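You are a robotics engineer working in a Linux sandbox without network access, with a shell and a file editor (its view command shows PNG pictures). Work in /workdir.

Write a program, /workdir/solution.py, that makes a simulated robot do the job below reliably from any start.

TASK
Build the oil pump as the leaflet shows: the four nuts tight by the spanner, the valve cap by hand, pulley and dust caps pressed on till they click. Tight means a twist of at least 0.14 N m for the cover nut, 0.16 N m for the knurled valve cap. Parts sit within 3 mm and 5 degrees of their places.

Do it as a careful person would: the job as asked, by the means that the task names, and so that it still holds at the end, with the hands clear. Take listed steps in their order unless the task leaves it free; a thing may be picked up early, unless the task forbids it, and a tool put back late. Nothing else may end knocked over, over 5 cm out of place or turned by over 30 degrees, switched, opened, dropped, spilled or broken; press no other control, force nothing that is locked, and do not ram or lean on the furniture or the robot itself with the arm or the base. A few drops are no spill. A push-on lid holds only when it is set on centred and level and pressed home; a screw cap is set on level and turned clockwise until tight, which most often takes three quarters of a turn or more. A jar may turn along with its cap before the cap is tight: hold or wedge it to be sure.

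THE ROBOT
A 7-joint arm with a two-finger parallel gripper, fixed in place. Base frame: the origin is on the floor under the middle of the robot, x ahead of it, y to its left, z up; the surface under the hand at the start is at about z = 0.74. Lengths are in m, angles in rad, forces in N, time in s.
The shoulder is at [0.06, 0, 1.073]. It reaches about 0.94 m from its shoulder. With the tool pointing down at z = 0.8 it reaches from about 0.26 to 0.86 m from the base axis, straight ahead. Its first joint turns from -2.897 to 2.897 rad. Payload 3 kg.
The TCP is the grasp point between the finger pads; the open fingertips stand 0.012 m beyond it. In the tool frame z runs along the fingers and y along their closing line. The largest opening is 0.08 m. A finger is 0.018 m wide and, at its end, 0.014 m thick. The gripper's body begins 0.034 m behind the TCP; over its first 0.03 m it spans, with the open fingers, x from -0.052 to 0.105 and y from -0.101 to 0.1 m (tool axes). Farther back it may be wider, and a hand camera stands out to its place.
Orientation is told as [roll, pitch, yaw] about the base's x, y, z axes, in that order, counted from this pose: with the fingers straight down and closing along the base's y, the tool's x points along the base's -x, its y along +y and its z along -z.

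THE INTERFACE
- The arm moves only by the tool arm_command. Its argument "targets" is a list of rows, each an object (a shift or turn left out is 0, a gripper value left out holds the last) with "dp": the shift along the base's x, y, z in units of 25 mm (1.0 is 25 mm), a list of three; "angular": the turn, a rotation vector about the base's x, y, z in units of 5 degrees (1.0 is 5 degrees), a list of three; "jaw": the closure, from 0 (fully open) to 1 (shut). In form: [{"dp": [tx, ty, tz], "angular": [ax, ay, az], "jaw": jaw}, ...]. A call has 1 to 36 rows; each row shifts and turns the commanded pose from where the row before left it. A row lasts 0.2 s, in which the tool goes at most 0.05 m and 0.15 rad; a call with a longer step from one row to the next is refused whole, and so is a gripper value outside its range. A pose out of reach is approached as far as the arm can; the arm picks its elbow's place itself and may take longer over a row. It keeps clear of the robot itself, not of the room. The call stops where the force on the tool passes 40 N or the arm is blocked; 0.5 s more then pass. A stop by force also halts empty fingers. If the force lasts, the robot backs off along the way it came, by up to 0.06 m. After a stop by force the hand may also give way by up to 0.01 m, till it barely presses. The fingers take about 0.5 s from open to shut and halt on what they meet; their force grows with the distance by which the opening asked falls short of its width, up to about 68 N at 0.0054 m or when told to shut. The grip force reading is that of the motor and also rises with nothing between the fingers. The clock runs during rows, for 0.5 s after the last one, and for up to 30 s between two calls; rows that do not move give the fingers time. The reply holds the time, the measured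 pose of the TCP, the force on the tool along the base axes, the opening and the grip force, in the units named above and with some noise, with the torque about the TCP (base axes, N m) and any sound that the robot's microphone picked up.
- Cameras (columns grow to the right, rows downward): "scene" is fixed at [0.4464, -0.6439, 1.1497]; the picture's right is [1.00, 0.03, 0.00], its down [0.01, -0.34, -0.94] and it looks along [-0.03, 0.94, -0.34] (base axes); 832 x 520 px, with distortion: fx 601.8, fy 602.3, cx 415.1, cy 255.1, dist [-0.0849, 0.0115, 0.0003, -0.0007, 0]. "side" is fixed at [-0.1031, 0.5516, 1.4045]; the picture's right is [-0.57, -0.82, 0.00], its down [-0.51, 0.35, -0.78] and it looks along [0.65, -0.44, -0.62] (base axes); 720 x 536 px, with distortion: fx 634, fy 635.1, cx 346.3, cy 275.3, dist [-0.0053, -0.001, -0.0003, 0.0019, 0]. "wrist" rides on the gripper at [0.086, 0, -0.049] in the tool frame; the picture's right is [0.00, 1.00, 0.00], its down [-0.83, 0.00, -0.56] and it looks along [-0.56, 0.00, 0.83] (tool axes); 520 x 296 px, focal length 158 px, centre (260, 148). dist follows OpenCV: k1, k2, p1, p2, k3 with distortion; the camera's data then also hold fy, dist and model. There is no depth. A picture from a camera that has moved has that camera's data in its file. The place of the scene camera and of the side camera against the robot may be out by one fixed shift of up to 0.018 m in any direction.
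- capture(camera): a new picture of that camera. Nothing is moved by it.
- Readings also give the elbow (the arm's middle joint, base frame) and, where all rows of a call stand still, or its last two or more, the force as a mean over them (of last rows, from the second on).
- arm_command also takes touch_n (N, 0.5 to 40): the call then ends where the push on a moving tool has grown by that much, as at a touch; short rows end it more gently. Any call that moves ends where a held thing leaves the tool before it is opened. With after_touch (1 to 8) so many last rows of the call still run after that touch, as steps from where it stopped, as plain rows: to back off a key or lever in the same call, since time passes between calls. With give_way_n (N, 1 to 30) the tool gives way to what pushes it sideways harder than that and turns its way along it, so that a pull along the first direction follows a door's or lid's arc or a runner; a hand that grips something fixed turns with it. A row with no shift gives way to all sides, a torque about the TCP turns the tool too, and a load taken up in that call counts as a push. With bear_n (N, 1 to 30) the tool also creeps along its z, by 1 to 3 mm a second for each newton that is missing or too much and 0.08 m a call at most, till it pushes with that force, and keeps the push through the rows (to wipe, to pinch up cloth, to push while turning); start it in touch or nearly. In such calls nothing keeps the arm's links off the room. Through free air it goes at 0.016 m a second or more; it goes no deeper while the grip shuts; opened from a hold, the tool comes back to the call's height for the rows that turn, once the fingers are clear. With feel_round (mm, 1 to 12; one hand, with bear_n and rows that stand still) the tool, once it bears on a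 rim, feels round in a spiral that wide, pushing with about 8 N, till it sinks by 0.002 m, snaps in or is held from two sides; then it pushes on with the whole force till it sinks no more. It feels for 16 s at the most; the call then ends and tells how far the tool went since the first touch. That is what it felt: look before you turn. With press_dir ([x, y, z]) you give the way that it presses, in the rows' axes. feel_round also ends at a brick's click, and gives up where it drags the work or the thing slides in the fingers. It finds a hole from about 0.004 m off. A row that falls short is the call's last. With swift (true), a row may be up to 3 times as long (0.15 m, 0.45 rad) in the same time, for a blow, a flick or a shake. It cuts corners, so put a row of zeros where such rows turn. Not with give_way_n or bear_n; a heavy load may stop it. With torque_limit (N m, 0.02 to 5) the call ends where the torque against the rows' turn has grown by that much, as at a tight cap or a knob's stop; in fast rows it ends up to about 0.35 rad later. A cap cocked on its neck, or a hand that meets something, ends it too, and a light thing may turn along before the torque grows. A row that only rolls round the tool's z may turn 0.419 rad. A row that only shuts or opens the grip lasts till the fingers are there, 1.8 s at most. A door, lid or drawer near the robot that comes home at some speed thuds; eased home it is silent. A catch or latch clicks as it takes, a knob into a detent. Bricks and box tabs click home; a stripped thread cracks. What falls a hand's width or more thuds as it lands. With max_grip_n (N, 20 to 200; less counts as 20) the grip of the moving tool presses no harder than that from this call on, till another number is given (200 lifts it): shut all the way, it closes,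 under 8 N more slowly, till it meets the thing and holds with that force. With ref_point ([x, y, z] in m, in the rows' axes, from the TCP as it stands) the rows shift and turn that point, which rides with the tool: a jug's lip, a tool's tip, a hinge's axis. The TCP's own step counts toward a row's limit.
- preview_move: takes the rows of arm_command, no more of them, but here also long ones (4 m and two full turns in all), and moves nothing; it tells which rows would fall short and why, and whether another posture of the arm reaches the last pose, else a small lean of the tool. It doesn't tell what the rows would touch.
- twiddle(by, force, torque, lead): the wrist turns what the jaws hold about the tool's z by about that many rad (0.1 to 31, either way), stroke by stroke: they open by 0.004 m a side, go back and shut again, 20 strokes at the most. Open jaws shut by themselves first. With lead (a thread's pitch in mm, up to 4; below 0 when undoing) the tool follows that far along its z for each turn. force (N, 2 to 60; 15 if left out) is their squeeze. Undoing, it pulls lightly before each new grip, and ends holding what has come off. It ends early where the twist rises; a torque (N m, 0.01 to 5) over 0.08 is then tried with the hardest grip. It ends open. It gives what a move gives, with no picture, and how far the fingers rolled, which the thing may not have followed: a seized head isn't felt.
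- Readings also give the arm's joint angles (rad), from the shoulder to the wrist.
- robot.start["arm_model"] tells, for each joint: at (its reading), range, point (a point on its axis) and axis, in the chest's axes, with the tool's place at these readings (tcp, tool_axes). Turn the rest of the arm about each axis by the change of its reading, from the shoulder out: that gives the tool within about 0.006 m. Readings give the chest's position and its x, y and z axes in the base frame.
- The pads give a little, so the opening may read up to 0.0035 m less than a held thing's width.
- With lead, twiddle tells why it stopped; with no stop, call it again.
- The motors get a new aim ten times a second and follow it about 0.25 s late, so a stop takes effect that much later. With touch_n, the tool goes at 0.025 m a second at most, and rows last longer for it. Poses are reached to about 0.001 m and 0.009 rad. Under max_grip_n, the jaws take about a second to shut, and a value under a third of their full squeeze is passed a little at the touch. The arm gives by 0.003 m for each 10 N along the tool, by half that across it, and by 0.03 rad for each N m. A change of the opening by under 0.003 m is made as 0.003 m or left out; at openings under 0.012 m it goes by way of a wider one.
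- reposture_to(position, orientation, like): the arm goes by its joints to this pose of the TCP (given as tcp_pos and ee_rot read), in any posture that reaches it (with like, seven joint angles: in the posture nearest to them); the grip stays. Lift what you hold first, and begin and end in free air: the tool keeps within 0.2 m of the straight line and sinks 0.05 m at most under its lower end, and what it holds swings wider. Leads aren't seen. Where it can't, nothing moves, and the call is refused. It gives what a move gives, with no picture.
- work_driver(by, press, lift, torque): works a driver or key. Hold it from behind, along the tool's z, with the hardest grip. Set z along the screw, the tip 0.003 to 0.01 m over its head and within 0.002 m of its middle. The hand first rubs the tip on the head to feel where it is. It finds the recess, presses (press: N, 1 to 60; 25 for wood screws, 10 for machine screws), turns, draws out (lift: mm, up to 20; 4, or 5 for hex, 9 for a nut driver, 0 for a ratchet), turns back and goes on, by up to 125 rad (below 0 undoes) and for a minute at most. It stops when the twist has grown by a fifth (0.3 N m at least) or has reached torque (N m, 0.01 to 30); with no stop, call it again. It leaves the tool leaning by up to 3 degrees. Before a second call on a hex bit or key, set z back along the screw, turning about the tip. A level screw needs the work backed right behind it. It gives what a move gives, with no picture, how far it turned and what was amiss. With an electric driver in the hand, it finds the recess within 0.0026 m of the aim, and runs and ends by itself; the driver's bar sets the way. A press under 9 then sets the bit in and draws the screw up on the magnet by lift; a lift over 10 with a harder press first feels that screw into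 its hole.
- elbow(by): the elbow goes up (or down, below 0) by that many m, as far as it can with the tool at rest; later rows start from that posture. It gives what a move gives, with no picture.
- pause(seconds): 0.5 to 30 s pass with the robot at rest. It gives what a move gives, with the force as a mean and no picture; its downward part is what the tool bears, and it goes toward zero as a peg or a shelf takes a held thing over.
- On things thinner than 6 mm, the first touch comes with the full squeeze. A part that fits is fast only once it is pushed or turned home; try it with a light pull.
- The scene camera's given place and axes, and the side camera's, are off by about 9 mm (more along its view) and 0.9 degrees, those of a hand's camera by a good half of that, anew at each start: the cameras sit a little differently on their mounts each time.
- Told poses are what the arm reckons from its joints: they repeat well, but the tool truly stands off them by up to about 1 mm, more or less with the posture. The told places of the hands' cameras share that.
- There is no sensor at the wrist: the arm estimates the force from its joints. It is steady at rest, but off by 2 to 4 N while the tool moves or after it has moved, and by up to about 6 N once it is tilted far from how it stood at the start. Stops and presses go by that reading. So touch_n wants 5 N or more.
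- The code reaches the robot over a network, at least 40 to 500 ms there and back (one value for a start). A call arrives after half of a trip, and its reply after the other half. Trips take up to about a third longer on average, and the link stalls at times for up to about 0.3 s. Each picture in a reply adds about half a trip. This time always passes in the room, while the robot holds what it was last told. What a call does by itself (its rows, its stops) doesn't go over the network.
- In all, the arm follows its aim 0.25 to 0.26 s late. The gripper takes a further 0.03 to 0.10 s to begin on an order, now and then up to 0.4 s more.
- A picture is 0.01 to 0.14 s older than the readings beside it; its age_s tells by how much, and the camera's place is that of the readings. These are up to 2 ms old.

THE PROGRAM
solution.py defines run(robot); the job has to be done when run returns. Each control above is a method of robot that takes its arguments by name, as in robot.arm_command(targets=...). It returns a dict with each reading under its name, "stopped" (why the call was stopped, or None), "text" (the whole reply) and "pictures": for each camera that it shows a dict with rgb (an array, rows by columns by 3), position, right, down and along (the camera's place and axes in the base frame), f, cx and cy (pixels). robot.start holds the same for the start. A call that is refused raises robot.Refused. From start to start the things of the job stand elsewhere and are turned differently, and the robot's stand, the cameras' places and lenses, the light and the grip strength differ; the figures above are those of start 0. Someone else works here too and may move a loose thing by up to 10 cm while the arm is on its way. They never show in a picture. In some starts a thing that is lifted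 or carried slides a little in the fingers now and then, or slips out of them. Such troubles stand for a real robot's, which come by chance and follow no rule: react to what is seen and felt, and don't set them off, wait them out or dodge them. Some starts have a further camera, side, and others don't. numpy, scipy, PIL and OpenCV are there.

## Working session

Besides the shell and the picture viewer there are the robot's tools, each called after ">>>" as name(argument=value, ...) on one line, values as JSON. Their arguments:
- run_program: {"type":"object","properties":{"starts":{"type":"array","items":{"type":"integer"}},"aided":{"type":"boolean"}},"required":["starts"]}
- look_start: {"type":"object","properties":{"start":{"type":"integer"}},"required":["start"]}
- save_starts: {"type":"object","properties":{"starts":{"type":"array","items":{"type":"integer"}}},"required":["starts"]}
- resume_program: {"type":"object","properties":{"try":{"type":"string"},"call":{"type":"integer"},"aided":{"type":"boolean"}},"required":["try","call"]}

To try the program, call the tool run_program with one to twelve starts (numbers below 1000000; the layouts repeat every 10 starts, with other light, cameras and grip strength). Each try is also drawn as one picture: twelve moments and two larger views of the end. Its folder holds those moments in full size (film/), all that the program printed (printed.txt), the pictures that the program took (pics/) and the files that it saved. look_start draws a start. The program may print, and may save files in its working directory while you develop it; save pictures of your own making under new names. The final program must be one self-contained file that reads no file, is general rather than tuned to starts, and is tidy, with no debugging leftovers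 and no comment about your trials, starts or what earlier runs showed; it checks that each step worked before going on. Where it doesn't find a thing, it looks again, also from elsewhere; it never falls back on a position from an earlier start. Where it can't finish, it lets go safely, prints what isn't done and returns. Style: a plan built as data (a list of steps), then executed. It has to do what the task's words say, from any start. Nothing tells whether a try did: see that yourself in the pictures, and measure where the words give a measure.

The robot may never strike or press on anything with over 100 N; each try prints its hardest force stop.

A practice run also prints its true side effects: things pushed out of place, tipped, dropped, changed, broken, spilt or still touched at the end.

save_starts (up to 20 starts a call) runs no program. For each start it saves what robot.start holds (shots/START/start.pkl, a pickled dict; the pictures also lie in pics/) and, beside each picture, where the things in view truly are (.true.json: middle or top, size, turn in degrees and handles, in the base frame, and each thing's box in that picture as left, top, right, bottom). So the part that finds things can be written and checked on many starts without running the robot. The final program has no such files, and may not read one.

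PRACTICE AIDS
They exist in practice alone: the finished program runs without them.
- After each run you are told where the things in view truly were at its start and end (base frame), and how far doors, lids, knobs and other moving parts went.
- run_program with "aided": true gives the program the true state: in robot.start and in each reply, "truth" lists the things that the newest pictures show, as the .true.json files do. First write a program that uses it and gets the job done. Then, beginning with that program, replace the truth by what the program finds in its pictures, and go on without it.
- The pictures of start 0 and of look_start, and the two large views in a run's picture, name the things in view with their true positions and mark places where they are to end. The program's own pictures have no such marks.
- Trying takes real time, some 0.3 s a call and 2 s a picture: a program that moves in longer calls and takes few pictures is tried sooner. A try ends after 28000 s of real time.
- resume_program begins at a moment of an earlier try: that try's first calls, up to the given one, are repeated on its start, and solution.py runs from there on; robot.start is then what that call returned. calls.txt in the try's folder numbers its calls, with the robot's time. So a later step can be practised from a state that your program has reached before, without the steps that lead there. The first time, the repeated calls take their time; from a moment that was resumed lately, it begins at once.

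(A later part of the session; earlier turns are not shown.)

```bash
cd /workdir; cat src/c_eye.py
```

```text
# ---------------------------------------------------------------- seeing

MOUNT = frame(-86, 0, 49) @ turned(y=-np.arcsin(0.5623)) @ frame(yaw=np.pi / 2) @ turned(x=np.pi)

# Each colour as the logs of red/green, blue/green and green, and the spread of each.
COLOURS = {
    'grey': ((0.0, 0.0, 0.0), (0.2, 0.22, 9)),
    'paper': ((0.0, 0.0, 1.0), (0.25, 0.25, 0.6)),
    'black': ((0.0, -0.05, -3.0), (0.4, 0.4, 0.7)),
    'wood': ((0.55, -0.8, 0.0), (0.2, 0.3, 9)),
    'blue': ((-1.7, 1.2, 0.0), (1.0, 0.5, 9)),
    'copper': ((1.2, -1.1, 0.0), (0.35, 0.5, 9)),
    'bronze': ((0.78, -1.15, 0.0), (0.35, 0.5, 9)),
    'brass': ((0.45, -1.7, 0.0), (0.25, 0.55, 9)),
    'red': ((2.7, -0.25, 0.0), (0.9, 0.5, 9)),
    'green': ((-1.4, -0.95, 0.0), (0.5, 0.35, 9)),
}
OPPONENT = np.array([[0.2, 0.2, 0.2], [1, -1, 0], [0, -1, 1]], np.float32)


def likeness(colour, rgb):
    """How much linear RGB values look like a colour, from 0 to 1."""
    mean, spread = np.array(COLOURS[colour], np.float32)
    logs = np.log(np.maximum(rgb, 0) + 0.01) @ np.array([[1, 0, 0], [-1, -1, 1], [0, 1, 0]], np.float32)
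    return 1 / (1 + ((((logs - mean) / spread) ** 2).sum(-1) / 2) ** 2)


def edge_field(rgb):
    """Edge direction as a complex number of twice its angle, near 1 in size at any clear edge."""
    image = cv2.transform(rgb, OPPONENT)
    gx, gy = cv2.Sobel(image, -1, 1, 0, scale=1 / 8), cv2.Sobel(image, -1, 0, 1, scale=1 / 8)
    add = np.ones((1, 3), np.float32)
    xx, yy, xy = (cv2.transform(product, add) for product in (gx * gx, gy * gy, gx * gy))
    floor = (0.03 * cv2.blur(rgb[..., 1], (5, 5)) + 0.004) ** 2
    return (yy - xx - 2j * xy) / (xx + yy + floor)


def finger_blocks(width):
    """Corners of convex blocks that make up the two fingers."""
    outlines = [[(0, -12), (14.5, -12), (14.5, 5.5), (0, 5.5)], [(8, 5.5), (15.5, 5.5), (26, 21), (17, 21)],
                [(11, 21), (26, 21), (26, 34), (11, 34)]]
    return [np.array([(x, side * (width / 2 + y), z) for x in (-9, 9) for y, z in outline])
            for side in (-1, 1) for outline in outlines]


def in_line(eye, points, things):
    """Which points have none of the things between them and the eye."""
    ray = eye - points
    ray /= np.linalg.norm(ray, axis=1, keepdims=True)
    marks = points[:, None] + ray[:, None] * np.r_[2.5:12:1.5, 12:90:3][:, None]
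    return (gaps(marks, things, 0.0) > -0.4).all(1)


@dataclass(eq=False)
class Eye:
    """The wrist camera: its place on the hand and its response to a grey thing."""
    mount: np.ndarray = field(default_factory=MOUNT.copy)
    white: np.ndarray = field(default_factory=lambda: np.ones(3, np.float32))


class View:
    """One picture with the hand's pose at the time."""

    def __init__(self, eye, picture, hand, width):
        self.eye, self.hand, self.width = eye, hand, width
        self.lens = np.array([[picture['f'], 0, picture['cx'] - 0.5], [0, picture['f'], picture['cy'] - 0.5], [0, 0, 1]])
        self.picture = picture['rgb']
        self.change = None          # from 0 to 1 for each pixel, if it has been compared with an earlier view
        self.develop()

    def develop(self):
        self.rgb = (self.picture.astype(np.float32) / 128) ** 2.2 / self.eye.white
        self.field = edge_field(self.rgb)
        self.clear = np.zeros(self.rgb.shape[:2], np.uint8)
        self.clear[3:-3, 3:-3] = 1
        body = np.array([(x, y, 34) for x in (-20, 20) for y in (-100, 100)])
        for block in finger_blocks(self.width) + [body]:
            hull = cv2.convexHull(self.project(carry(self.hand, block)).round().astype(np.int32))
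            cv2.fillConvexPoly(self.clear, hull, 0)
            cv2.polylines(self.clear, [hull], True, 0, 4)

    @property
    def camera(self):
        return self.hand @ self.eye.mount

    def project(self, points):
        p = carry(inverse(self.camera), points) @ self.lens.T
        return p[..., :2] / np.maximum(p[..., 2:], 1)

    def compare(self, earlier, shifted):
        """Notes what has changed since a view from the same place. Shadows and known shifts count for little."""
        here, there = (view.lens @ (inverse(view.camera) @ frame(z=BENCH + 15))[:3, [0, 1, 3]] for view in (self, earlier))
        before, clear = (cv2.warpPerspective(image, here @ np.linalg.inv(there), self.clear.shape[::-1])
                         for image in (earlier.rgb, earlier.clear))
        self.clear = self.clear & cv2.erode(clear, None)
        now, before = (np.log(cv2.GaussianBlur(image, (0, 0), 0.6) + 0.02) for image in (self.rgb, before))
        gain = now - before - np.median((now - before)[self.clear > 0], 0)
        light = gain.mean(-1)
        amount = np.maximum(2 * light, -0.7 * light) + 3.3 * np.linalg.norm(gain - light[..., None], axis=-1)
        blur = cv2.morphologyEx(before, cv2.MORPH_GRADIENT, np.ones((3, 3))).max(-1)
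        self.change = np.clip(1.6 * amount / (1 + 1.2 * blur) - 0.25, 0, 1)
        for thing in shifted:
            hull = cv2.convexHull(self.project(carry(thing.pose, thing.shape.rims)).round().astype(np.int32))
            mask = cv2.dilate(cv2.fillConvexPoly(np.zeros_like(self.clear), hull, 1), None, iterations=2)
            self.change[mask > 0] *= 0.6

    def sees(self, points, others=()):
        """Which points are in the picture and not behind the fingers or the given things."""
        rows, columns = self.clear.shape
        u, v = np.clip(self.project(points).round(), 0, [columns - 1, rows - 1]).astype(int).T
        return (self.clear[v, u] > 0) & in_line(self.camera[:3, 3], points, others)

    def edges(self, thing, others=()):
        """The thing's visible edge points, their pixels and the edges' directions in the picture."""
        edges = thing.edges(self.camera[:3, 3])
        edges = edges[self.sees(edges[:, :3], [thing, *others])]
        pixels = self.project(edges[:, :3])
        along = self.project(edges[:, :3] + 0.1 * edges[:, 3:]) - pixels
        return edges[:, :3], pixels, along / (np.linalg.norm(along, axis=1, keepdims=True) + 1e-9)

    def shows(self, thing, others):
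        """Whether a thing is near enough and open enough to be judged."""
        x, y, z = self.camera[:3, 3] - thing.middle
        near = np.linalg.norm([x, y, z]) < 230 and np.hypot(x, y) < 1.4 * z
        return near and self.sees(carry(thing.pose, thing.shape.edges[:, :3]), others).mean() > 0.6

    def nearest_edge(self, pixels, along, reach):
        """How far across the strongest nearby edge lies from each pixel, and how much to trust it."""
        steps = np.arange(-reach - 1, reach + 1.01, 0.5)
        across = along[:, ::-1] * [-1, 1]
        profile = sum(sample(self.rgb, (pixels + k * along)[:, None] + across[:, None] * steps[:, None])
                      for k in (-0.7, 0, 0.7)) @ OPPONENT.T / 3
        slope = np.linalg.norm(profile[:, 2:] - profile[:, :-2], axis=-1)
        left, middle, right, steps = slope[:, :-2], slope[:, 1:-1], slope[:, 2:], steps[2:-2]
        peak = np.where((middle > left) & (middle >= right), middle * np.exp(-0.5 * (steps / reach) ** 2), 0)
        best = np.arange(len(pixels)), peak.argmax(1)
        left, middle, right = left[best], middle[best], right[best]
        offset = steps[best[1]] + 0.25 * (left - right) / np.minimum(left - 2 * middle + right, -1e-9)
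        contrast = middle / (profile[..., 0].mean(1) + 0.05)
        return np.where(peak[best] > 0, offset, 0), np.where(peak[best] > 0, np.clip(contrast * 6 - 0.2, 0, 1), 0)


def sample(image, pixels):
    pixels = pixels.astype(np.float32)
    return cv2.remap(image, pixels[..., 0], pixels[..., 1], cv2.INTER_CUBIC, borderMode=cv2.BORDER_REPLICATE)


def fit(views, thing, leeway, others=(), reaches=(3, 2, 1.5), axes=np.eye(4), mount_leeway=None):
    """Moves a thing, and the camera's mount if it has leeway, till its edges lie on those in the views.

    A leeway holds the likely error of the three shifts and the three turns.
    """
    spread = np.r_[leeway, np.zeros(6) if mount_leeway is None else mount_leeway]
    eye, total = views[0].eye, np.zeros(12)
    for reach in reaches:
        rows, misses, trusts = [], [], []
        for view in views:
            points, pixels, along = view.edges(thing, others)
            if not len(points):
                continue
            miss, trust = view.nearest_edge(pixels, along, reach)
            across, p = along[:, ::-1] * [-1, 1], carry(inverse(view.camera), points)
            slope = np.c_[across, -(across * p[:, :2]).sum(1) / p[:, 2]] * view.lens[0, 0] / p[:, 2:]
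            push = slope @ view.camera[:3, :3].T
            lever = np.cross(points - thing.pose[:3, 3], push)
            rows.append(np.c_[push @ axes[:3, :3], lever @ axes[:3, :3], -slope, -np.cross(p, slope)] * spread)
            misses.append(miss)
            trusts.append(trust)
        if not rows:
            break
        rows, misses, trusts = np.vstack(rows), np.concatenate(misses), np.concatenate(trusts)
        step = np.zeros(12)
        for _ in range(6):
            weight = trusts / (1 + ((misses - rows @ step) / (0.3 * reach)) ** 2) / 0.7 ** 2
            step = np.linalg.solve(rows.T @ (rows * weight[:, None]) + np.eye(12), rows.T @ (weight * misses) - total)
        total += step
        step *= spread
        place = thing.pose[:3, 3] + axes[:3, :3] @ step[:3]
        thing.pose = turned(*axes[:3, :3] @ step[3:6]) @ thing.pose
        thing.pose[:3, 3] = place
        eye.mount = eye.mount @ frame(*step[6:9]) @ turned(*step[9:])
    thing.score = judge(views, thing, others)
    return thing


def best_fit(views, guesses, leeway, others=(), **options):
    """The best of the fits from the most promising guesses."""
    guesses = sorted(guesses, key=lambda thing: -judge(views, thing, others))[:6]
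    return max((fit(views, thing, leeway, others, (4, 3, 2, 1.5), **options) for thing in guesses),
               key=lambda thing: thing.score)


def judge(views, thing, others=()):
    """How well the views bear out a thing by its edges and its colours, about 1 if it is there."""
    agreement, seen = 0.0, 0.0
    paint = np.zeros((len(thing.shape.paint), 2))
    for view in views:
        points, pixels, along = view.edges(thing, others)
        u, v = pixels.round().astype(int).T
        weight = (100 / np.linalg.norm(thing.pose[:3, 3] - view.camera[:3, 3])) ** 3
        agreement += weight * (view.field[v, u] * (along[:, 0] - 1j * along[:, 1]) ** 2).real.sum()
        seen += weight * len(points)
        for tally, (colour, points) in zip(paint, thing.paint()):
            u, v = view.project(points[view.sees(points, [thing, *others])]).round().astype(int).T
            tally += weight * likeness(colour, view.rgb[v, u]).sum(), weight * len(u)
    if not seen:
        return 0.0
    colours = np.prod((paint[:, 0] + 1e-3) / (paint[:, 1] + 2e-3))
    return max(agreement / seen, 0) * np.sqrt(colours) / thing.shape.usual


def novelty(views, thing, others=()):
    """The share of a thing that lies where the views have changed."""
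    points, shares = carry(thing.pose, thing.shape.core), [[0.0] * 10]
    for view in views:
        u, v = view.project(points[view.sees(points, others)]).round().astype(int).T
        shares.append(view.change[v, u])
    return np.concatenate(shares).mean()


def balance(views, pump):
    """Takes the pump's bare top for grey."""
    samples = []
    for view in views:
        points = carry(pump.pose, pump.shape.paint[1][1][:, :3])
        u, v = view.project(points[view.sees(points, [pump])]).round().astype(int).T
        samples.append(view.rgb[v, u] * view.eye.white)
    samples = np.vstack(samples)
    samples = samples[samples.max(1) <= max(3.5, np.percentile(samples.max(1), 20))]
    grey = np.median(samples / samples[:, 1:2], 0) * np.median(samples[:, 1])
    views[0].eye.white = (grey / 0.6).astype(np.float32)
    for view in views:
        view.develop()


class Map:
    """A patch of the bench seen from straight above, at any height, merged from several views."""

    def __init__(self, views, centre, half_x, half_y, step, margin=130):
        self.views, self.step, self.layers = views, step, {}
        self.pad = int(margin / step)
        self.size = np.array([2 * int(half / step) + 1 for half in (half_x, half_y)])
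        self.corner = frame(*centre[:2, 3], 0, yaw_of(centre)) @ frame(*-(self.size // 2) * step)

    def layer(self, z):
        """Edge directions and colours as they would be if everything lay at height z."""
        z = 2 * round(z / 2)
        if z not in self.layers:
            columns, rows = self.size + 2 * self.pad
            edges, rgb = np.zeros((rows, columns), np.complex64), np.zeros((rows, columns, 3), np.float32)
            total = np.full((rows, columns), 1e-3, np.float32)
            origin = self.corner @ frame(-self.pad * self.step, -self.pad * self.step, z)
            for view in self.views:
                eye = carry(inverse(origin), view.camera[:3, 3]) / self.step
                low = np.maximum(eye[:2] - 1.4 * eye[2], 0).astype(int)
                high = np.minimum(eye[:2] + 1.4 * eye[2], [columns, rows]).astype(int)
                if (high - low).min() < 8:
                    continue
                plane = inverse(view.camera) @ origin @ frame(*low * self.step)
                warp = view.lens @ (plane[:3, [0, 1, 3]] * [self.step, self.step, 1])
                image, clear = (cv2.warpPerspective(source, warp, tuple((high - low).tolist()),
                                                    flags=cv2.INTER_LINEAR | cv2.WARP_INVERSE_MAP)
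                                for source in (view.rgb, view.clear))
                patch = np.s_[low[1]:high[1], low[0]:high[0]]
                y, x = np.ogrid[patch]
                slant = ((x - eye[0]) ** 2 + (y - eye[1]) ** 2) / eye[2] ** 2
                weight = (clear * np.maximum(1 - slant / 1.96, 0) ** 2).astype(np.float32)
                edges[patch] += weight * edge_field(image)
                rgb[patch] += weight[..., None] * image
                total[patch] += weight
            self.layers[z] = {'edges': edges / total, 'rgb': rgb / total[..., None]}
        return self.layers[z]

    def shifted(self, name, x, y, z):
        layer = self.layer(z)
        if name not in layer:
            layer[name] = likeness(name, layer['rgb'])
        i, j = self.pad + round(y / self.step), self.pad + round(x / self.step)
        return layer[name][i:i + self.size[1], j:j + self.size[0]]

    def search(self, shape, poses, count):
        """The best places for a shape, held in any of the given poses about each point of the map."""
        best, choice = np.zeros(self.size[::-1], np.float32), np.zeros(self.size[::-1], int)
        for k, pose in enumerate(poses):
            edges, paint = from_above(Thing(shape, pose))
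            score = sum(self.shifted('edges', x, y, z) * complex(tx, -ty) ** 2 for x, y, z, tx, ty, _ in edges.tolist())
            score = np.maximum(score.real, 0) / len(edges)
            for colour, points in paint:
                score *= np.sqrt(sum(self.shifted(colour, *point) for point in points.tolist()) / len(points))
            choice[score > best] = k
            best = np.maximum(best, score)
        found = []
        for _ in range(count):
            _, score, _, (j, i) = cv2.minMaxLoc(best)
            found.append(Thing(shape, self.corner @ frame(j * self.step, i * self.step) @ poses[choice[i, j]], score))
            cv2.circle(best, (j, i), int(min(shape.radius, 25) / self.step) + 1, 0, -1)
        return found


def from_above(thing):
    """Some of the edge points and painted points of a thing that show from straight above."""
    eye = thing.middle + [0, 0, 1000]
    edges, paint = thing.edges(eye), thing.paint()
    if tilt_of(thing.pose) > 0.6:
        edges = edges[in_line(eye, edges[:, :3], [thing])]
        paint = [(colour, points[in_line(eye, points, [thing])]) for colour, points in paint]
    return (thinned(edges, 40 if tilt_of(thing.pose) > 0.01 else 100),
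            [(colour, thinned(points, 9)) for colour, points in paint])


def stances(shape, height, step, tilt=0.0):
    """Poses with a tilt at a height, turned so finely that no edge moves by much over a step."""
    def turns(period, radius):
        return np.linspace(0, period, int(np.ceil(period * min(radius, 70) / (2 * step))) or 1, endpoint=False)

    if shape.flat or not tilt:
        found = [frame(yaw=way) @ turned(y=tilt) @ frame(yaw=spin - way)
                 for way in turns(2 * np.pi, 20 * tilt) for spin in turns(shape.period, shape.radius)]
    else:
        found = [frame(yaw=way) @ turned(y=tilt)
                 for way in turns(2 * np.pi, max(shape.radius, shape.height / 2) * np.sin(tilt))]
    return [frame(z=height) @ shape.resting(turn) for turn in found]
```

```bash
cd /workdir; cat src/d_arm.py src/e_bench.py src/f_grips.py
```

```text
# ---------------------------------------------------------------- moving

def bearing(pose):
    return np.arctan2(pose[1, 3] - SHOULDER[1], pose[0, 3] - SHOULDER[0])


def wrist(pose):
    """How far the last joint stands from the middle of its range."""
    return wrap(yaw_of(pose) - bearing(pose) - np.pi / 4)


def stretch(pose):
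    """Distance from the shoulder to the wrist, which is 719 with the arm straight."""
    x, y, z = carry(inverse(pose), SHOULDER)
    return np.hypot(np.hypot(x, y) - 88, z - 207)


def within_reach(pose):
    """The pose, drawn toward the robot or pushed from it as far as is needed."""
    out = np.array([np.cos(bearing(pose)), np.sin(bearing(pose)), 0])
    while stretch(pose) > 690:
        pose = frame(*-5 * out) @ pose
    while np.hypot(*pose[:2, 3]) < 310:
        pose = frame(*5 * out) @ pose
    return pose


def between(a, b, step, turn):
    """Evenly spaced poses from a to b that turn the way the wrist can."""
    spin = wrist(b) - wrist(a) + wrap(bearing(b) - bearing(a))
    lean_a, lean_b = (turn_between(np.eye(4), frame(yaw=-yaw_of(pose)) @ pose) for pose in (a, b))
    shift = b[:3, 3] - a[:3, 3]
    count = int(np.ceil(max(1, np.linalg.norm(shift) / step, np.hypot(spin, np.linalg.norm(lean_b - lean_a)) / turn)))
    return [frame(*a[:3, 3] + k * shift, yaw_of(a) + k * spin) @ turned(*lean_a + k * (lean_b - lean_a))
            for k in np.arange(1, count + 1) / count]


def strain(pose):
    """How awkward a pose is for the arm: 0 if it is easy, infinite if it is out of reach."""
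    turn, reach, tilt = abs(wrist(pose)), stretch(pose), tilt_of(pose)
    if turn > rad(155) or reach > 712 or tilt > rad(66) or np.hypot(*pose[:2, 3]) < 270:
        return np.inf
    return 2 * (turn / rad(155)) ** 6 + max(reach - 690, 0) / 8 + (tilt / rad(24)) ** 2


class Arm:
    """Sends poses as rows and keeps track of the pose that the robot aims at."""

    def __init__(self, robot):
        self.robot, self.sounds = robot, []
        self.least_width = -np.inf      # under this opening the fingers have lost their load
        self.note(robot.start)
        self.aim = self.pose.copy()

    def note(self, reply):
        self.reply = reply
        self.pose = frame(*np.multiply(reply['tcp_pos'], 1000))
        self.pose[:3, :3] = Rotation.from_euler('xyz', reply['ee_rot']).as_matrix()
        self.width = reply['gripper_width'] * 1000
        self.force = np.array(reply.get('mean force', reply['contact_force']))
        self.torque = np.array(reply['torque'])
        self.stopped = reply.get('stopped') or next((key for key in reply if key.startswith('out of reach')), '')
        if reply.get('heard'):
            self.sounds.append(str(reply['heard']))

    @property
    def height(self):
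        return self.pose[2, 3]

    def go(self, *goals, width=None, step=45.0, turn=0.14, rest=0, loaded=False, **options):
        """Sets the fingers, goes through the goals and tells whether it got there without a stop."""
        path = [self.aim] * (1 if width is None else 2)
        for goal in goals:
            path += between(path[-1], goal, step, turn)
        path += [path[-1]] * rest
        rows = [{'dp': ((b[:3, 3] - a[:3, 3]) / 25).tolist(), 'angular': (turn_between(a, b) / rad(5)).tolist()}
                for a, b in zip(path, path[1:])]
        if width is not None:
            rows[0]['jaw'] = float(1 - min(width, 80) / 80)
        for first in range(0, len(rows), 36):
            self.note(self.robot.arm_command(targets=rows[first:first + 36], **options))
            if self.stopped:
                break
        self.aim = path[-1].copy()
        if self.stopped or 'bear_n' in options:
            self.aim = self.pose.copy()
        elif not loaded:
            self.trust_reading()
        if 'left the tool' in self.stopped and self.least_width > 0:
            self.least_width = np.inf
        if self.width < self.least_width:
            raise Trouble('the part has slipped out of the fingers')
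        return not self.stopped

    def trust_reading(self):
        """The robot's own aim creeps under load, so ours is drawn toward the pose that it reads."""
        shift, turn = self.pose[:3, 3] - self.aim[:3, 3], turn_between(self.aim, self.pose)
        place = self.aim[:3, 3] + shift * max(0.3, 1 - 0.7 / (np.linalg.norm(shift) + 1e-9))
        self.aim = turned(*turn * max(0.3, 1 - 0.007 / (np.linalg.norm(turn) + 1e-9))) @ self.aim
        self.aim[:3, 3] = place

    def settle(self, goal, tolerance=0.3):
        """Gets rid of the last error in free air; each small hop frees the joints from their friction."""
        self.go(goal, step=15, rest=1)
        for _ in range(3):
            if apart(self.pose, goal) < tolerance and np.linalg.norm(turn_between(self.pose, goal)) < 0.007:
                return
            self.trust_reading()
            self.go(frame(z=6) @ goal, goal, rest=1)

    def rise(self, by, **options):
        return self.go(frame(z=by) @ self.aim, step=20, **options)

    def bear(self, force, rest=8, **options):
        self.go(rest=rest, bear_n=force, press_dir=[0, 0, -1], **options)
        self.aim[2, 3] -= 0.3 * max(self.force[2], 0)

    def straighten(self):
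        """Brings an elbow that has strayed back over the arm, so that the wrist has its whole range."""
        if abs(self.reply['joint angles'][2]) < 0.5:
            return
        self.go(at_height(self.aim, max(self.aim[2, 3], BENCH + 220)))
        try:
            self.note(self.robot.reposture_to(
                position=(self.aim[:3, 3] / 1000).tolist(),
                orientation=Rotation.from_matrix(self.aim[:3, :3]).as_euler('xyz').tolist(),
                like=[bearing(self.aim), 0.0, 0.0, 2.2, 0.0, 0.7, -wrist(self.aim) - np.pi / 4]))
        except self.robot.Refused:
            pass


# ---------------------------------------------------------------- what is where

HAND_BODY = np.vstack([
    grid(span(-18, 18, 6), span(-101, 101, 6), [34]),
    grid([-24, 24], span(-101, 101, 8), [55]), grid([-31, 31], span(-101, 101, 12), [90]),
    grid(span(26, 52, 7), span(-30, 30, 7), [46, 100]), grid(span(-107, -64, 7), span(-24, 24, 7), [36, 70]),
    ring(50, 130)[:, :3], ring(60, 250)[:, :3]])


def hand_points(width):
    """Points on the outside of the hand, with the fingers that far apart."""
    levels = [(-12, 0, 14.5), (-6, 0, 14.5), (0, 0, 14.5), (5.5, 0, 15.5), (11, 10, 19.5), (16, 13, 23), (21, 11, 26),
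              (28, 11, 26)]
    return np.vstack([HAND_BODY] + [grid(span(-9, 9, 4.5), side * (width / 2 + span(inner, outer, 5)), [z])
                                    for z, inner, outer in levels for side in (-1, 1)])


def nearest_views(views, thing, count, others=()):
    seeing = [view for view in sorted(views, key=lambda view: apart(view.camera, thing.pose))[:3 * count]
              if view.sees(thing.middle[None], others)[0]]
    return seeing[:count] or views[:1]


def leeway(thing, up=0.0):
    """How far a thing may have shifted and turned on what it rests on."""
    return (2, 2, 2, 0.15, 0.15, 0.15) if thing.askew else (2, 2, up, 0, 0, 0.1 if thing.shape.period else 0)


def refit(views, thing, others, up=0.0, spins=1):
    """Fits a thing anew, also as turned by parts of a tooth or corner, and sets it upright if it barely leans."""
    guesses = [Thing(thing.shape, thing.pose @ frame(yaw=k * thing.shape.period / spins))
               for k in range(spins if 0 < thing.shape.period < 2 else 1)]
    seen = best_fit(views, guesses, leeway(thing, up), others)
    thing.pose, thing.score = seen.pose, seen.score
    if tilt_of(thing.pose) * max(thing.shape.radius, thing.shape.height / 2) < 1.2:
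        thing.pose = frame(*thing.middle - [0, 0, thing.shape.height / 2], yaw_of(thing.pose))
    return thing


class Bench:
    """The pump, the furniture round it, the parts that lie about and the parts that are built in."""

    def __init__(self, pump):
        self.pump = pump
        self.fixed, self.loose, self.built = [pump], [], []

    def besides(self, *things):
        return [other for other in self.fixed + self.loose + self.built if other not in things]

    def on_pump(self, x=0.0, y=0.0, z=0.0, degrees=0.0):
        return self.pump.pose @ frame(x, y, z, rad(degrees))

    def room(self, poses, points, *ignored):
        """For each pose, the least gap between the points that it carries and the things."""
        carried = np.array([carry(pose, points) for pose in poses], np.float32)
        return gaps(carried, self.besides(*ignored)).min(1)

    def floor(self, pose):
        """The height of whatever fixed thing is under a place."""
        heights = BENCH + np.arange(0.5, 50)
        solid = gaps(np.c_[np.tile(pose[:2, 3], (len(heights), 1)), heights], self.fixed) < 0
        return np.ceil(heights[solid].max()) if solid.any() else BENCH

    def effort(self, poses, points, *ignored):
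        """For each pose of the hand, how tight and awkward it is."""
        effort = np.array([strain(pose) for pose in poses])
        possible = np.flatnonzero(effort < np.inf)
        for first in range(0, len(possible), 200):
            part = possible[first:first + 200]
            room = self.room([poses[k] for k in part], points, *ignored)
            effort[part] += np.where(room > 0.3, 6 / np.maximum(room, 0.3), np.inf)
        return effort

    def easiest(self, poses, tolls, points, *ignored):
        """The least sum of effort and toll among the poses, and the number of that pose."""
        bounds = np.array([strain(pose) for pose in poses]) + tolls
        order, totals = np.argsort(bounds), np.full(len(poses), np.inf)
        for first in range(0, len(poses), 100):
            part = order[first:first + 100]
            if bounds[part[0]] < totals.min():
                totals[part] = self.effort([poses[k] for k in part], points, *ignored) + np.take(tolls, part)
        return totals.min(), totals.argmin()

    def free_spots(self, thing):
        """Places on the bare bench with room all round, each with a toll for being tight or far."""
        spots = carry(self.pump.pose, grid(span(-150, 210, 24), span(-175, 160, 24), [0]))
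        gap = np.min([other.gap(spots + [0, 0, max(other.pose[2, 3] - BENCH, 0) + 1]) for other in self.besides(thing)], 0)
        gap -= min(thing.shape.radius, 30)
        tolls = np.maximum(38 - gap, 0) / 5 + np.linalg.norm(spots - thing.pose[:3, 3], axis=1) / 100
        return [(toll, frame(*spot)) for toll, spot in zip(tolls[gap > 12], spots[gap > 12])]

    def find_furniture(self, views):
        chart = Map(views, self.on_pump(15), 410, 260, 3.0, margin=220)
        poses = [frame(z=BENCH, yaw=rad(degrees)) for degrees in range(-25, 26)]
        for shape in (WIDE_BOARD, NARROW_BOARD, LEAFLET):
            thing = fit(views, chart.search(shape, poses, 1)[0], (5, 5, 0, 0, 0, 0.05))
            if thing.score < 0.4:
                raise Trouble(f'the {shape.name} is not to be seen')
            if shape is LEAFLET:
                thing.pose = thing.pose @ turned(x=-LEAFLET_LEAN)
            self.fixed.append(thing)

    def stand(self, thing):
        """Sets an upright thing at the height of what is under it, if it is near that height."""
        floor = self.floor(thing.pose)
        heights = [floor, floor + thing.shape.perch] if floor == BENCH + BOARD_TOP else [floor]
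        height = min(heights, key=lambda z: abs(z - thing.pose[2, 3]))
        thing.askew = tilt_of(thing.pose) > 0.001 or abs(height - thing.pose[2, 3]) > 4.5
        if not thing.askew:
            thing.pose = at_height(thing.pose, height)

    def doubtful(self, views, things):
        """Those of the things that the views ought to show in their places, but do not."""
        found = []
        for thing in things:
            others = self.besides(thing)
            showing = [view for view in views if view.shows(thing, others)]
            if showing and judge(showing, thing, others) < 0.4:
                found.append(thing)
        return found

    def overlaps(self, thing):
        core = (carry(thing.pose, thing.shape.rims) * 2 + thing.middle) / 3
        return gaps(np.vstack([core, thing.middle]), [self.pump] + self.loose + self.built).min() < -0.5

    def guesses(self, views, patch, heights, shapes, askew):
        """Likely poses of the shapes in a patch, upright or else lying or leaning anyhow."""
        charts, found = {step: Map(views, *patch, step, 55 * step) for step in (1, 2, 3)}, []
        for shape in shapes:
            tilts = (0, 10, 22, 36) if shape.flat else (0, 25, 50, 70, 90, 105)[:6 - shape.even]
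            for tilt in tilts if askew else [0]:
                chart = charts[1 + shape.flat + (tilt > 0 and (shape.flat or shape.height > 45))]
                for height in {*heights, BOARD_TOP + shape.perch}:
                    found += chart.search(shape, stances(shape, BENCH + height, chart.step, rad(tilt)), 6)
        return found

    def take_stock(self, views, centre, half_x, half_y, wanted):
        """Adds those of the wanted parts that are in a part of the bench, the plainly upright ones first."""
        wanted = list(wanted)
        x, y = half_x / np.ceil(half_x / 135), half_y / np.ceil(half_y / 135)
        patches = [((centre @ frame(a, b), x, y), (0, PLATE_TOP, BOARD_TOP))
                   for a in np.arange(x - half_x, half_x, 2 * x) for b in np.arange(y - half_y, half_y, 2 * y)]
        for askew, least in ((False, 0.75), (True, 0.5)):
            if askew and apart(centre, self.pump.pose) < half_x + 100:
                patches.append(((self.on_pump(15, -10), 95, 60), PUMP_LEVELS))
            shapes, found = list(dict.fromkeys(wanted)), []
            guesses = [thing for patch in patches for thing in self.guesses(views, *patch, shapes, askew)]
            for thing in sorted(guesses, key=lambda thing: -thing.score):
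                if thing.score > 0.1 and sum(other.shape is thing.shape for other in found) < 30 * askew + 3 * wanted.count(thing.shape) + 5:
                    self.stand(thing)
                    if (askew or not thing.askew) and not self.overlaps(thing):
                        found.append(refit(nearest_views(views, thing, 5, [self.pump]), thing, self.besides()))
            for thing in sorted(found, key=lambda thing: 0.1 * thing.askew - thing.score - 0.1 * np.log(thing.shape.radius)):
                if thing.shape in wanted and thing.score > least and not self.overlaps(thing):
                    wanted.remove(thing.shape)
                    self.stand(thing)
                    self.loose.append(thing)


# ---------------------------------------------------------------- how things are held

ANY_TURN, ACROSS = range(0, 360, 15), range(0, 360, 180)


@dataclass(frozen=True)
class Grip:
    lows: tuple                 # how far over the thing's foot the fingertips may end
    top: float                  # where its sides end
    width: float
    force: float = 60.0
    turns: range = ANY_TURN     # the turns of the hand against the thing that give a sound hold, in degrees
    spare: float = 6.0          # how much wider the fingers open
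    shifts: tuple = (0,)        # how far from its middle it may be held

    @property
    def opening(self):
        return self.width + self.spare

    def sound(self):
        """Grasps fit for building, each with a toll. A grasp is the hand's pose in the thing's frame."""
        return [(1.25 * k + abs(shift) / 12, frame(shift, 0, low + 12 * np.cos(tilt) + 9 * abs(np.sin(tilt))) @ turned(y=tilt))
                for tilt in rad([0, 12, -12, 22, -22, 30, -30]) for k, low in enumerate(self.lows) for shift in self.shifts]

    def rough(self):
        """Grasps that will do for a short way: near the top, slanted, with the pads' edges."""
        return [((x / 4.5) ** 2 + max(self.top / 2, 6) / depth + abs(shift) / 12,
                 frame(shift, 0, max(self.top - depth / 2, min(depth, self.top) / 2 + 0.6)) @ turned(y=tilt)
                 @ frame(x, 0, 12 - min(depth, self.top) / 2))
                for tilt in rad(np.arange(-80, 81, 10)) for depth in (5, 8, 14) for x in (0, -3.5, 3.5, -6.5, 6.5)
                for shift in self.shifts]


PLATE = dict(turns=ACROSS, spare=10, shifts=(0, -15, 15))
GRIPS = {
    BUSH: Grip((10, 12.5), 18, 18), DOWEL: Grip((27, 29.5), 42, 8),
    LONG_GEAR: Grip((60, 62.5), 78, 12, 200), SHORT_GEAR: Grip((35, 37.5), 46, 12, 200),
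    CHAMBER: Grip((4, 6.5), 20, 58, 200, **PLATE), GASKET: Grip((-1, 0.6), 2, 58, 20, **PLATE),
    COVER: Grip((2, 4.5), 12, 58, 200, **PLATE), NUT: Grip((2.4, 4.9), 11, 13, 40, range(30, 390, 60), 7),
    PISTON: Grip((9,), 16, 12, 40), SPRING: Grip((15, 17.5), 23, 12, 20), VALVE_CAP: Grip((3, 5.5), 17, 26.8, 200),
    SEAL: Grip((4,), 10, 22, 30), PULLEY: Grip((2.5, 5), 16, 44, 200, spare=8), DUST_CAP: Grip((2.5, 5), 14.5, 18, 30),
    SPANNER: Grip((-2, 0.6), 6, 13.6, 200, range(1), 10)}


def stance(shape, grasp):
    """How a thing so held can be stood on a level top: upright, or leaning too little to fall over."""
    points, axis = hand_points(GRIPS[shape].opening), np.cross(grasp[:3, 2], [0, 0, 1]) / np.sin(tilt_of(grasp) + 1e-9)
    for lean in [0] if shape.flat else span(0, 0.6 * np.arctan(2 * shape.solids[0][4] / shape.height), 0.07):
        pose = shape.resting(turned(*lean * axis))
        lack = max(0.35 - carry(pose @ grasp, points)[:, 2].min(), 0)
        if tilt_of(pose @ grasp) < rad(65) and lack <= 5 * shape.flat:
            return frame(z=lack) @ pose
    return None


def rough_grasp(bench, thing):
    """The best grasp by which a thing in a corner or on its side can be stood up, which may swap its ends."""
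    shape, grip, options = thing.shape, GRIPS[thing.shape], []
    ends = [thing.pose]
    if shape.even and tilt_of(thing.pose) > 0.9:
        ends.append(thing.pose @ frame(z=shape.height) @ turned(y=np.pi))
    for toll, grasp in grip.rough():
        stood = stance(shape, grasp)
        if stood is None:
            continue
        toll += 8 * tilt_of(stood) + max(tilt_of(stood @ grasp) - rad(50), 0) / rad(4)
        for pose in ends:
            turns = ACROSS if shape.flat else np.arange(0, 360, 7.5)
            if tilt_of(pose) > 0.5 and not shape.flat:
                turns = np.degrees(np.arctan2(pose[2, 1], pose[2, 0])) + np.array([0, 180, 15, -15, 165, 195])
            options += [(toll + min(abs(wrap(a - np.array(grip.turns), 360)).min() / 20, 2) ** 2,
                         pose, frame(yaw=rad(a)) @ grasp) for a in turns]
    total, best = bench.easiest([pose @ grasp for _, pose, grasp in options], [toll for toll, _, _ in options],
                                hand_points(grip.opening), thing)
    if total > 24:
        return None
    _, thing.pose, grasp = options[best]
    return grasp


def any_grasp(bench, thing):
    """The best grasp, with its opening, that just gets hold of a thing, however it turns between the fingers."""
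    shape, options, skin = thing.shape, {}, carry(thing.pose, thing.shape.skin)
    spots = [(0, 0, z) for z in {2.5, shape.height - 2.5, min(shape.height / 2, 23)}]
    if shape.flat:
        spots = [(k * shape.radius, 0, shape.height / 2) for k in (0, -0.4, 0.4, -0.7)]
    pads = [(x, depth) for x in (0, -3.5, 3.5, -6.5, 6.5) for depth in (2.5, 5)]
    for spot, yaw, tilt, (x, depth) in product(carry(thing.pose, spots), rad(np.arange(0, 360, 10)),
                                               rad(np.arange(-50, 51, 10)), pads):
        hand = frame(*spot, yaw) @ turned(y=tilt) @ frame(x, 0, 12 - depth)
        points = carry(inverse(hand), skin)
        across = points[(abs(points[:, 0]) < 10) & (points[:, 2] > -13), 1]
        if len(across) and np.ptp(across) < 70:
            slant = np.arcsin(min(abs(hand[:3, 1] @ thing.pose[:3, 2]), 1))
            toll = ((x / 4.5) ** 2 + 3 / depth + 4 * np.sin(2 * slant) ** 2 + np.ptp(across) / 5
                    + np.linalg.norm(spot - thing.middle) / 5)
            hand = hand @ frame(0, (across.min() + across.max()) / 2)
            options.setdefault(2 * np.ceil(np.ptp(across) / 2) + 4, []).append((hand, toll))
    choices = [(*bench.easiest(*zip(*group), hand_points(opening), thing), opening) for opening, group in options.items()]
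    total, best, opening = min(choices)
    if total == np.inf:
        raise Trouble(f'there is no room to take the {shape.name}')
    return inverse(thing.pose) @ options[opening][best][0], opening


def sound_grasp(bench, thing, step, goal):
    """The grasp that suits both ends of a step best and the thing's pose at the far end, or None."""
    grip, least, best = GRIPS[thing.shape], 14.0, None
    points = hand_points(grip.opening)
    for toll, grasp in grip.sound() if tilt_of(thing.pose) < 0.1 else ():
        if toll + 2 * (tilt_of(grasp) / rad(24)) ** 2 + 1.2 > least:
            continue
        picks = bench.effort([thing.pose @ frame(yaw=rad(a)) @ grasp for a in grip.turns], points, thing)
        places = bench.effort([goal @ frame(yaw=rad(b)) @ grasp for b in ANY_TURN], points, thing)
        places = np.max([np.roll(places, k) for k in range(step.twist // 15 + 1)], axis=0)
        for a, pick in zip(grip.turns, picks):
            for b, place in zip(ANY_TURN, places):
                if (b - a) % step.period == 0 and pick < 6.5 and toll + pick + place < least:
                    least, best = toll + pick + place, (frame(yaw=rad(a)) @ grasp, goal @ frame(yaw=rad(b - a)))
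    return best


@dataclass(frozen=True)
class Step:
    name: str
    action: callable
    shape: Shape = None
    place: tuple = (0, 0)
    seat: float = 0.0           # the height of the part's foot when it is home,
    entry: float = 0.0          # where it first meets the pump,
    release: float = 0.0        # and where the fingers let it go
    period: int = 15            # the turn in degrees after which it fits again
    twist: int = 0              # how far it is turned before the fingers first open
```

```bash
cd /workdir; cat src/g_hand.py
```

```text
# ---------------------------------------------------------------- looking, taking and letting go

class Worker:
    """Finds things and handles them."""

    def __init__(self, robot, plan):
        self.robot, self.arm, self.eye = robot, Arm(robot), Eye()
        self.plan = plan
        self.bench = None
        self.held, self.hold = None, None   # the thing in the hand and its pose in the hand's frame
        self.opening = 0.0                  # how wide the fingers were before they took it

    def look(self):
        picture = self.robot.capture(camera='wrist')['pictures']['wrist']
        return View(self.eye, picture, self.arm.pose, self.arm.width)

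    def outline(self, width):
        """Points on the hand and on what it holds."""
        return np.vstack([hand_points(width)] + ([carry(self.hold, self.held.shape.rims)] if self.held else []))

    def free_heights(self, poses, width):
        """For each pose, the least height from its own up at which the hand and its load are well clear."""
        heights, points = np.array([pose[2, 3] for pose in poses]), self.outline(width)
        tight = np.arange(len(poses) if self.bench else 0)
        while len(tight) and heights[tight].max() < BENCH + 350:
            tight = tight[self.bench.room([at_height(poses[k], heights[k] - 10) for k in tight], points) < 8]
            heights[tight] += 6
        return heights

    def clear_of_things(self, pose):
        return at_height(pose, self.free_heights([pose], self.arm.width)[0])

    def move(self, goal, width=None):
        """Goes to a pose over whatever is in the way; a load is carried gently, and no higher than it has to be."""
        arm = self.arm
        if width is not None:
            arm.go(self.clear_of_things(arm.aim))
        path, ends = [arm.aim] + between(arm.aim, goal, 20, 0.12), [arm.aim[2, 3], goal[2, 3]]
        heights = self.free_heights([at_height(pose, min(ends)) for pose in path], width or arm.width)
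        heights[[0, -1]] = np.maximum(heights[[0, -1]], ends)
        if self.held:
            heights = maximum_filter1d(heights, 3)
            heights = np.minimum(np.maximum.accumulate(heights), np.maximum.accumulate(heights[::-1])[::-1])
            path = [at_height(pose, height) for pose, height in zip(path, heights)]
        else:
            path = [at_height(pose, heights.max()) for pose in (arm.aim, goal)]
        up, down = path[0][2, 3] > ends[0] + 1, path[-1][2, 3] > ends[1] + 1
        if not arm.go(*path[:1] * 2 * int(up), *path[1:-1], *path[-1:] * 2 * int(down), goal,
                      width=width, step=25 if self.held else 45, rest=1):
            raise Trouble(f'the arm was stopped on its way: {arm.stopped}')

    def look_from(self, pose):
        self.move(self.clear_of_things(within_reach(pose)))
        return self.look()

    def look_at(self, place, height, back, aside=0.0):
        """A view of a place from a height over the bench, with the camera on the robot's side."""
        return self.look_from(frame(*place[:2, 3], height, bearing(place)) @ frame(back, aside))

    def spot_pump(self, view, centre, half, step):
        pump = Map([view], centre, half, half, step).search(PUMP, stances(PUMP, BENCH, step), 1)[0]
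        return fit([view], pump, (10, 10, 10, 0, 0, 0.1))

    def find_pump(self):
        """Looks round from high up till the pump shows, then from close by to be sure."""
        for radius in (390, 520):
            for degrees in (20, 55, -15, 90, -50, -85):
                view = self.look_from(frame(*SHOULDER[:2], BENCH + 320, rad(degrees)) @ frame(radius))
                pump = self.spot_pump(view, view.hand @ frame(70), 300, 3.0)
                if pump.score > 0.4:
                    view = self.look_from(at_height(pump.pose, BENCH + 135) @ frame(0, 20, 0, np.pi / 2))
                    pump = self.spot_pump(view, pump.pose, 40, 1.5)
                    if pump.score > 0.47:
                        return Thing(PUMP, at_height(pump.pose, BENCH))
        raise Trouble('the pump is not to be seen')

    def calibrate(self, pump):
        """Finds where the camera sits on the hand, by looking at the pump from several sides."""
        views = []
        for degrees in (90, 65, 20, 115, 170, 220, 265):
            pose = pump.pose @ frame(0, 0, 125, rad(degrees)) @ frame(25)
            if abs(wrist(pose)) < rad(160):
                views.append(self.look_from(pose))
                fit(views, pump, (5, 5, 0, 0, 0, 0.05), reaches=(8, 6, 4, 3, 2) if len(views) == 1 else (4, 3, 2),
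                    mount_leeway=(6, 6, 6, 0.01, 0.01, 0.01))
        balance(views, pump)
        return views

    def survey(self, centre, half_x, half_y, spacing=140):
        """Views that cover a patch of the bench."""
        columns = span(spacing / 2 - half_x, half_x - spacing / 2, spacing)
        return [self.look_from(at_height(centre, BENCH + 125) @ frame(x, y, 0, np.pi / 2))
                for k, y in enumerate(span(half_y - 40, 100 - half_y, 100)) for x in columns[::(-1) ** k]]

    def look_round(self, step):
        """Finds the pump, the furniture and the parts."""
        self.bench = None
        pump = self.find_pump()
        close = self.calibrate(pump)
        views = self.survey(pump.pose @ frame(*AREA[:2]), *AREA[2:])
        fit(close + nearest_views(views, pump, 4), pump, (5, 5, 0, 0, 0, 0.05), reaches=(4, 3, 2, 1.5, 1.5),
            mount_leeway=(6, 6, 6, 0.02, 0.02, 0.02))
        if pump.score < 0.6:
            raise Trouble('the camera could not be set on the pump')
        self.bench = Bench(pump)
        self.bench.find_furniture(views)
        self.bench.take_stock(close + views, self.bench.on_pump(*AREA[:2]), *AREA[2:], self.missing())

    def missing(self):
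        """The parts whose places are not known."""
        parts = [step.shape for step in self.plan if step.shape]
        for thing in self.bench.loose + self.bench.built + [self.held] * bool(self.held):
            parts.remove(thing.shape)
        return parts

    def search(self, pose, half_x=130, half_y=130, spacing=90):
        """Looks for the missing parts round a place."""
        centre = frame(*pose[:2, 3], BENCH, yaw_of(self.bench.pump.pose))
        views = self.survey(centre, half_x, half_y, spacing)
        for thing in self.bench.doubtful(views, self.bench.loose):
            self.bench.loose.remove(thing)
        self.bench.take_stock(views, centre, half_x, half_y, self.missing())

    def visit(self, thing):
        """Fresh views of a loose thing; none, after a search for it, if it has left its place."""
        height, place = thing.top + max(45, 2 * thing.shape.radius - 50), frame(*thing.middle)
        spots = [(50, 45), (50, -45), (70, 0)] if thing.askew else [(70, 0)]
        views = [self.look_at(place, height, *spot) for spot in spots]
        if refit(views, thing, self.bench.besides(thing), spins=4).score > (0.45 if thing.askew else 0.55):
            self.bench.stand(thing)
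            return views
        print(f'the {thing.shape.name} has left its place')
        self.bench.loose.remove(thing)
        self.search(place)
        return []

    def unchanged(self, view, *ignored):
        """Whether the loose things in a view are still in their places; any doubt is looked into."""
        things = [thing for thing in self.bench.loose if thing not in ignored]
        return all(self.visit(thing) for thing in self.bench.doubtful([view], things))

    def find(self, shape):
        """A loose thing of that kind and fresh views of it."""
        for _ in range(4):
            if not any(thing.shape is shape for thing in self.bench.loose):
                self.search(self.bench.on_pump(*AREA[:2]), *AREA[2:], 140)
            things = [thing for thing in self.bench.loose if thing.shape is shape]
            if not things:
                break
            thing = min(things, key=lambda thing: apart(thing.pose, self.bench.pump.pose))
            self.arm.straighten()
            views = self.visit(thing)
            if views and self.unchanged(views[-1], thing):
                return thing, views
        raise Trouble(f'no {shape.name} is to be seen')

    def take(self, thing, views, grasp, opening=None):
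        """Takes a thing up, after a last look from just above it. With an opening given, any hold will do."""
        arm, grip = self.arm, GRIPS[thing.shape]
        self.opening = opening or grip.opening
        least, most = (5, opening) if opening else (grip.width - 3.2, grip.width + 2.2)
        over = frame(z=self.depth(thing, thing.pose @ grasp) + 4)
        hover = frame(z=14) @ over @ thing.pose @ grasp
        self.move(hover, self.opening)
        last = self.look()
        if not self.unchanged(last):
            raise Trouble('things have been moved')
        if arm.pose is not last.hand:
            self.move(hover)
        refit(views + [last], thing, self.bench.besides(thing))
        goal = thing.pose @ grasp
        arm.settle(over @ goal, 0.5)
        arm.go(frame(z=-2 * (thing.shape is GASKET)) @ goal, step=4, touch_n=7, rest=1)
        if arm.height > goal[2, 3] + 1.5:
            raise Trouble(f'the fingers met something on their way to the {thing.shape.name}')
        hold = inverse(grasp)
        hold[[0, 2], 3] = (inverse(arm.pose) @ thing.pose)[[0, 2], 3]
        arm.go(width=0, max_grip_n=grip.force, rest=1, loaded=True)
        if not least < arm.width < most:
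            arm.go(width=self.opening)
            raise Trouble(f'the fingers did not close well on the {thing.shape.name}')
        self.bench.loose.remove(thing)
        self.held, self.hold, arm.least_width = thing, hold, least - 0.3
        arm.rise(16, loaded=True)

    @staticmethod
    def depth(thing, hand):
        """How far the fingertips reach down past the thing's top."""
        return max(thing.top - carry(hand, [(-9, 0, -12), (9, 0, -12)])[:, 2].min(), 0)

    def set_down(self, goal):
        """Leaves the held thing at a pose."""
        self.move(frame(z=12) @ goal @ inverse(self.hold))
        self.check_hold()
        self.arm.go(frame(z=0.3) @ goal @ inverse(self.hold), step=2, touch_n=6, rest=1)
        thing = self.let_go()
        self.bench.loose.append(thing)
        return thing

    def put_down(self, stood=None):
        """Leaves the held thing on a free spot of the bench: upright, or as given but turned to be taken again."""
        thing, grasp = self.held, inverse(self.hold)
        thing.pose = self.arm.pose @ self.hold
        stood = stance(thing.shape, grasp) if stood is None else stood
        stood = thing.shape.resting(self.hold) if stood is None else stood
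        lying = tilt_of(stood) > 1
        tolls, goals = zip(*[(toll, spot @ frame(yaw=rad(a)) @ stood) for toll, spot in self.bench.free_spots(thing) for a in ANY_TURN])
        tolls = np.add(tolls, [abs(wrist(goal @ grasp) - wrist(self.arm.pose)) / 4 for goal in goals])
        if lying or thing.shape is SPANNER:
            again = [frame(*carry(goal, [0, 0, thing.shape.height])[:2], BENCH + 9, np.arctan2(*goal[1::-1, 2]) + np.pi)
                     @ turned(y=rad(-20)) @ frame(z=12) if lying else goal @ frame(z=14) for goal in goals]
            tolls += np.minimum(self.bench.effort(again, hand_points(self.opening)), 20)
        points = np.vstack([hand_points(self.opening), carry(self.hold, thing.shape.rims)])
        total, best = self.bench.easiest([frame(z=2) @ goal @ grasp for goal in goals], tolls, points)
        if total == np.inf:
            raise Trouble(f'there is no room to put the {thing.shape.name} down')
        self.set_down(goals[best])
        thing.askew = lying
        thing.pose = goals[best] if lying else frame(*thing.pose[:2, 3], BENCH, yaw_of(thing.pose))

    def set_free(self, thing, views):
        """Moves a thing that is hemmed in or lies askew to where it can be taken properly."""
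        grasp = rough_grasp(self.bench, thing)
        if grasp is not None:
            self.take(thing, views, grasp)
            return self.put_down()
        self.take(thing, views, *any_grasp(self.bench, thing))
        lies = thing.shape.resting(frame(*-thing.pose[:3, 3]) @ thing.pose)
        lack = 0.35 - carry(lies @ inverse(self.hold), hand_points(self.opening))[:, 2].min()
        return self.put_down(frame(z=max(lack, 0.7)) @ lies)

    def check_hold(self):
        """Looks at how a plate or the spanner sits in the fingers, and takes note if it has slid."""
        view, shape = self.look(), self.held.shape
        guesses = [Thing(shape, view.hand @ frame(x, 0, z) @ turned(y=pitch) @ self.hold)
                   for x in range(-8, 9, 2) for z in (0, -3) for pitch in rad(np.arange(-10, 11, 2))]
        seen = best_fit([view], guesses, (2, 0.3, 2, 0.01, 0.05, 0.01), axes=view.hand)
        slide = np.linalg.norm(seen.middle - Thing(shape, view.hand @ self.hold).middle)
        if seen.score > 0.6 and (shape is SPANNER or shape.flat and slide > 1.2):
            self.hold = inverse(view.hand) @ seen.pose
        return seen

    def release(self):
        """Notes that the hand no longer holds its thing, and where that was."""
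        thing, self.held, self.arm.least_width = self.held, None, -np.inf
        thing.pose = self.arm.pose @ self.hold
        return thing

    def let_go(self):
        """Opens the fingers where they are and lifts them clear."""
        thing = self.release()
        self.arm.go(width=self.opening, rest=1)
        self.arm.rise(self.depth(thing, self.arm.pose) + 8)
        return thing
```

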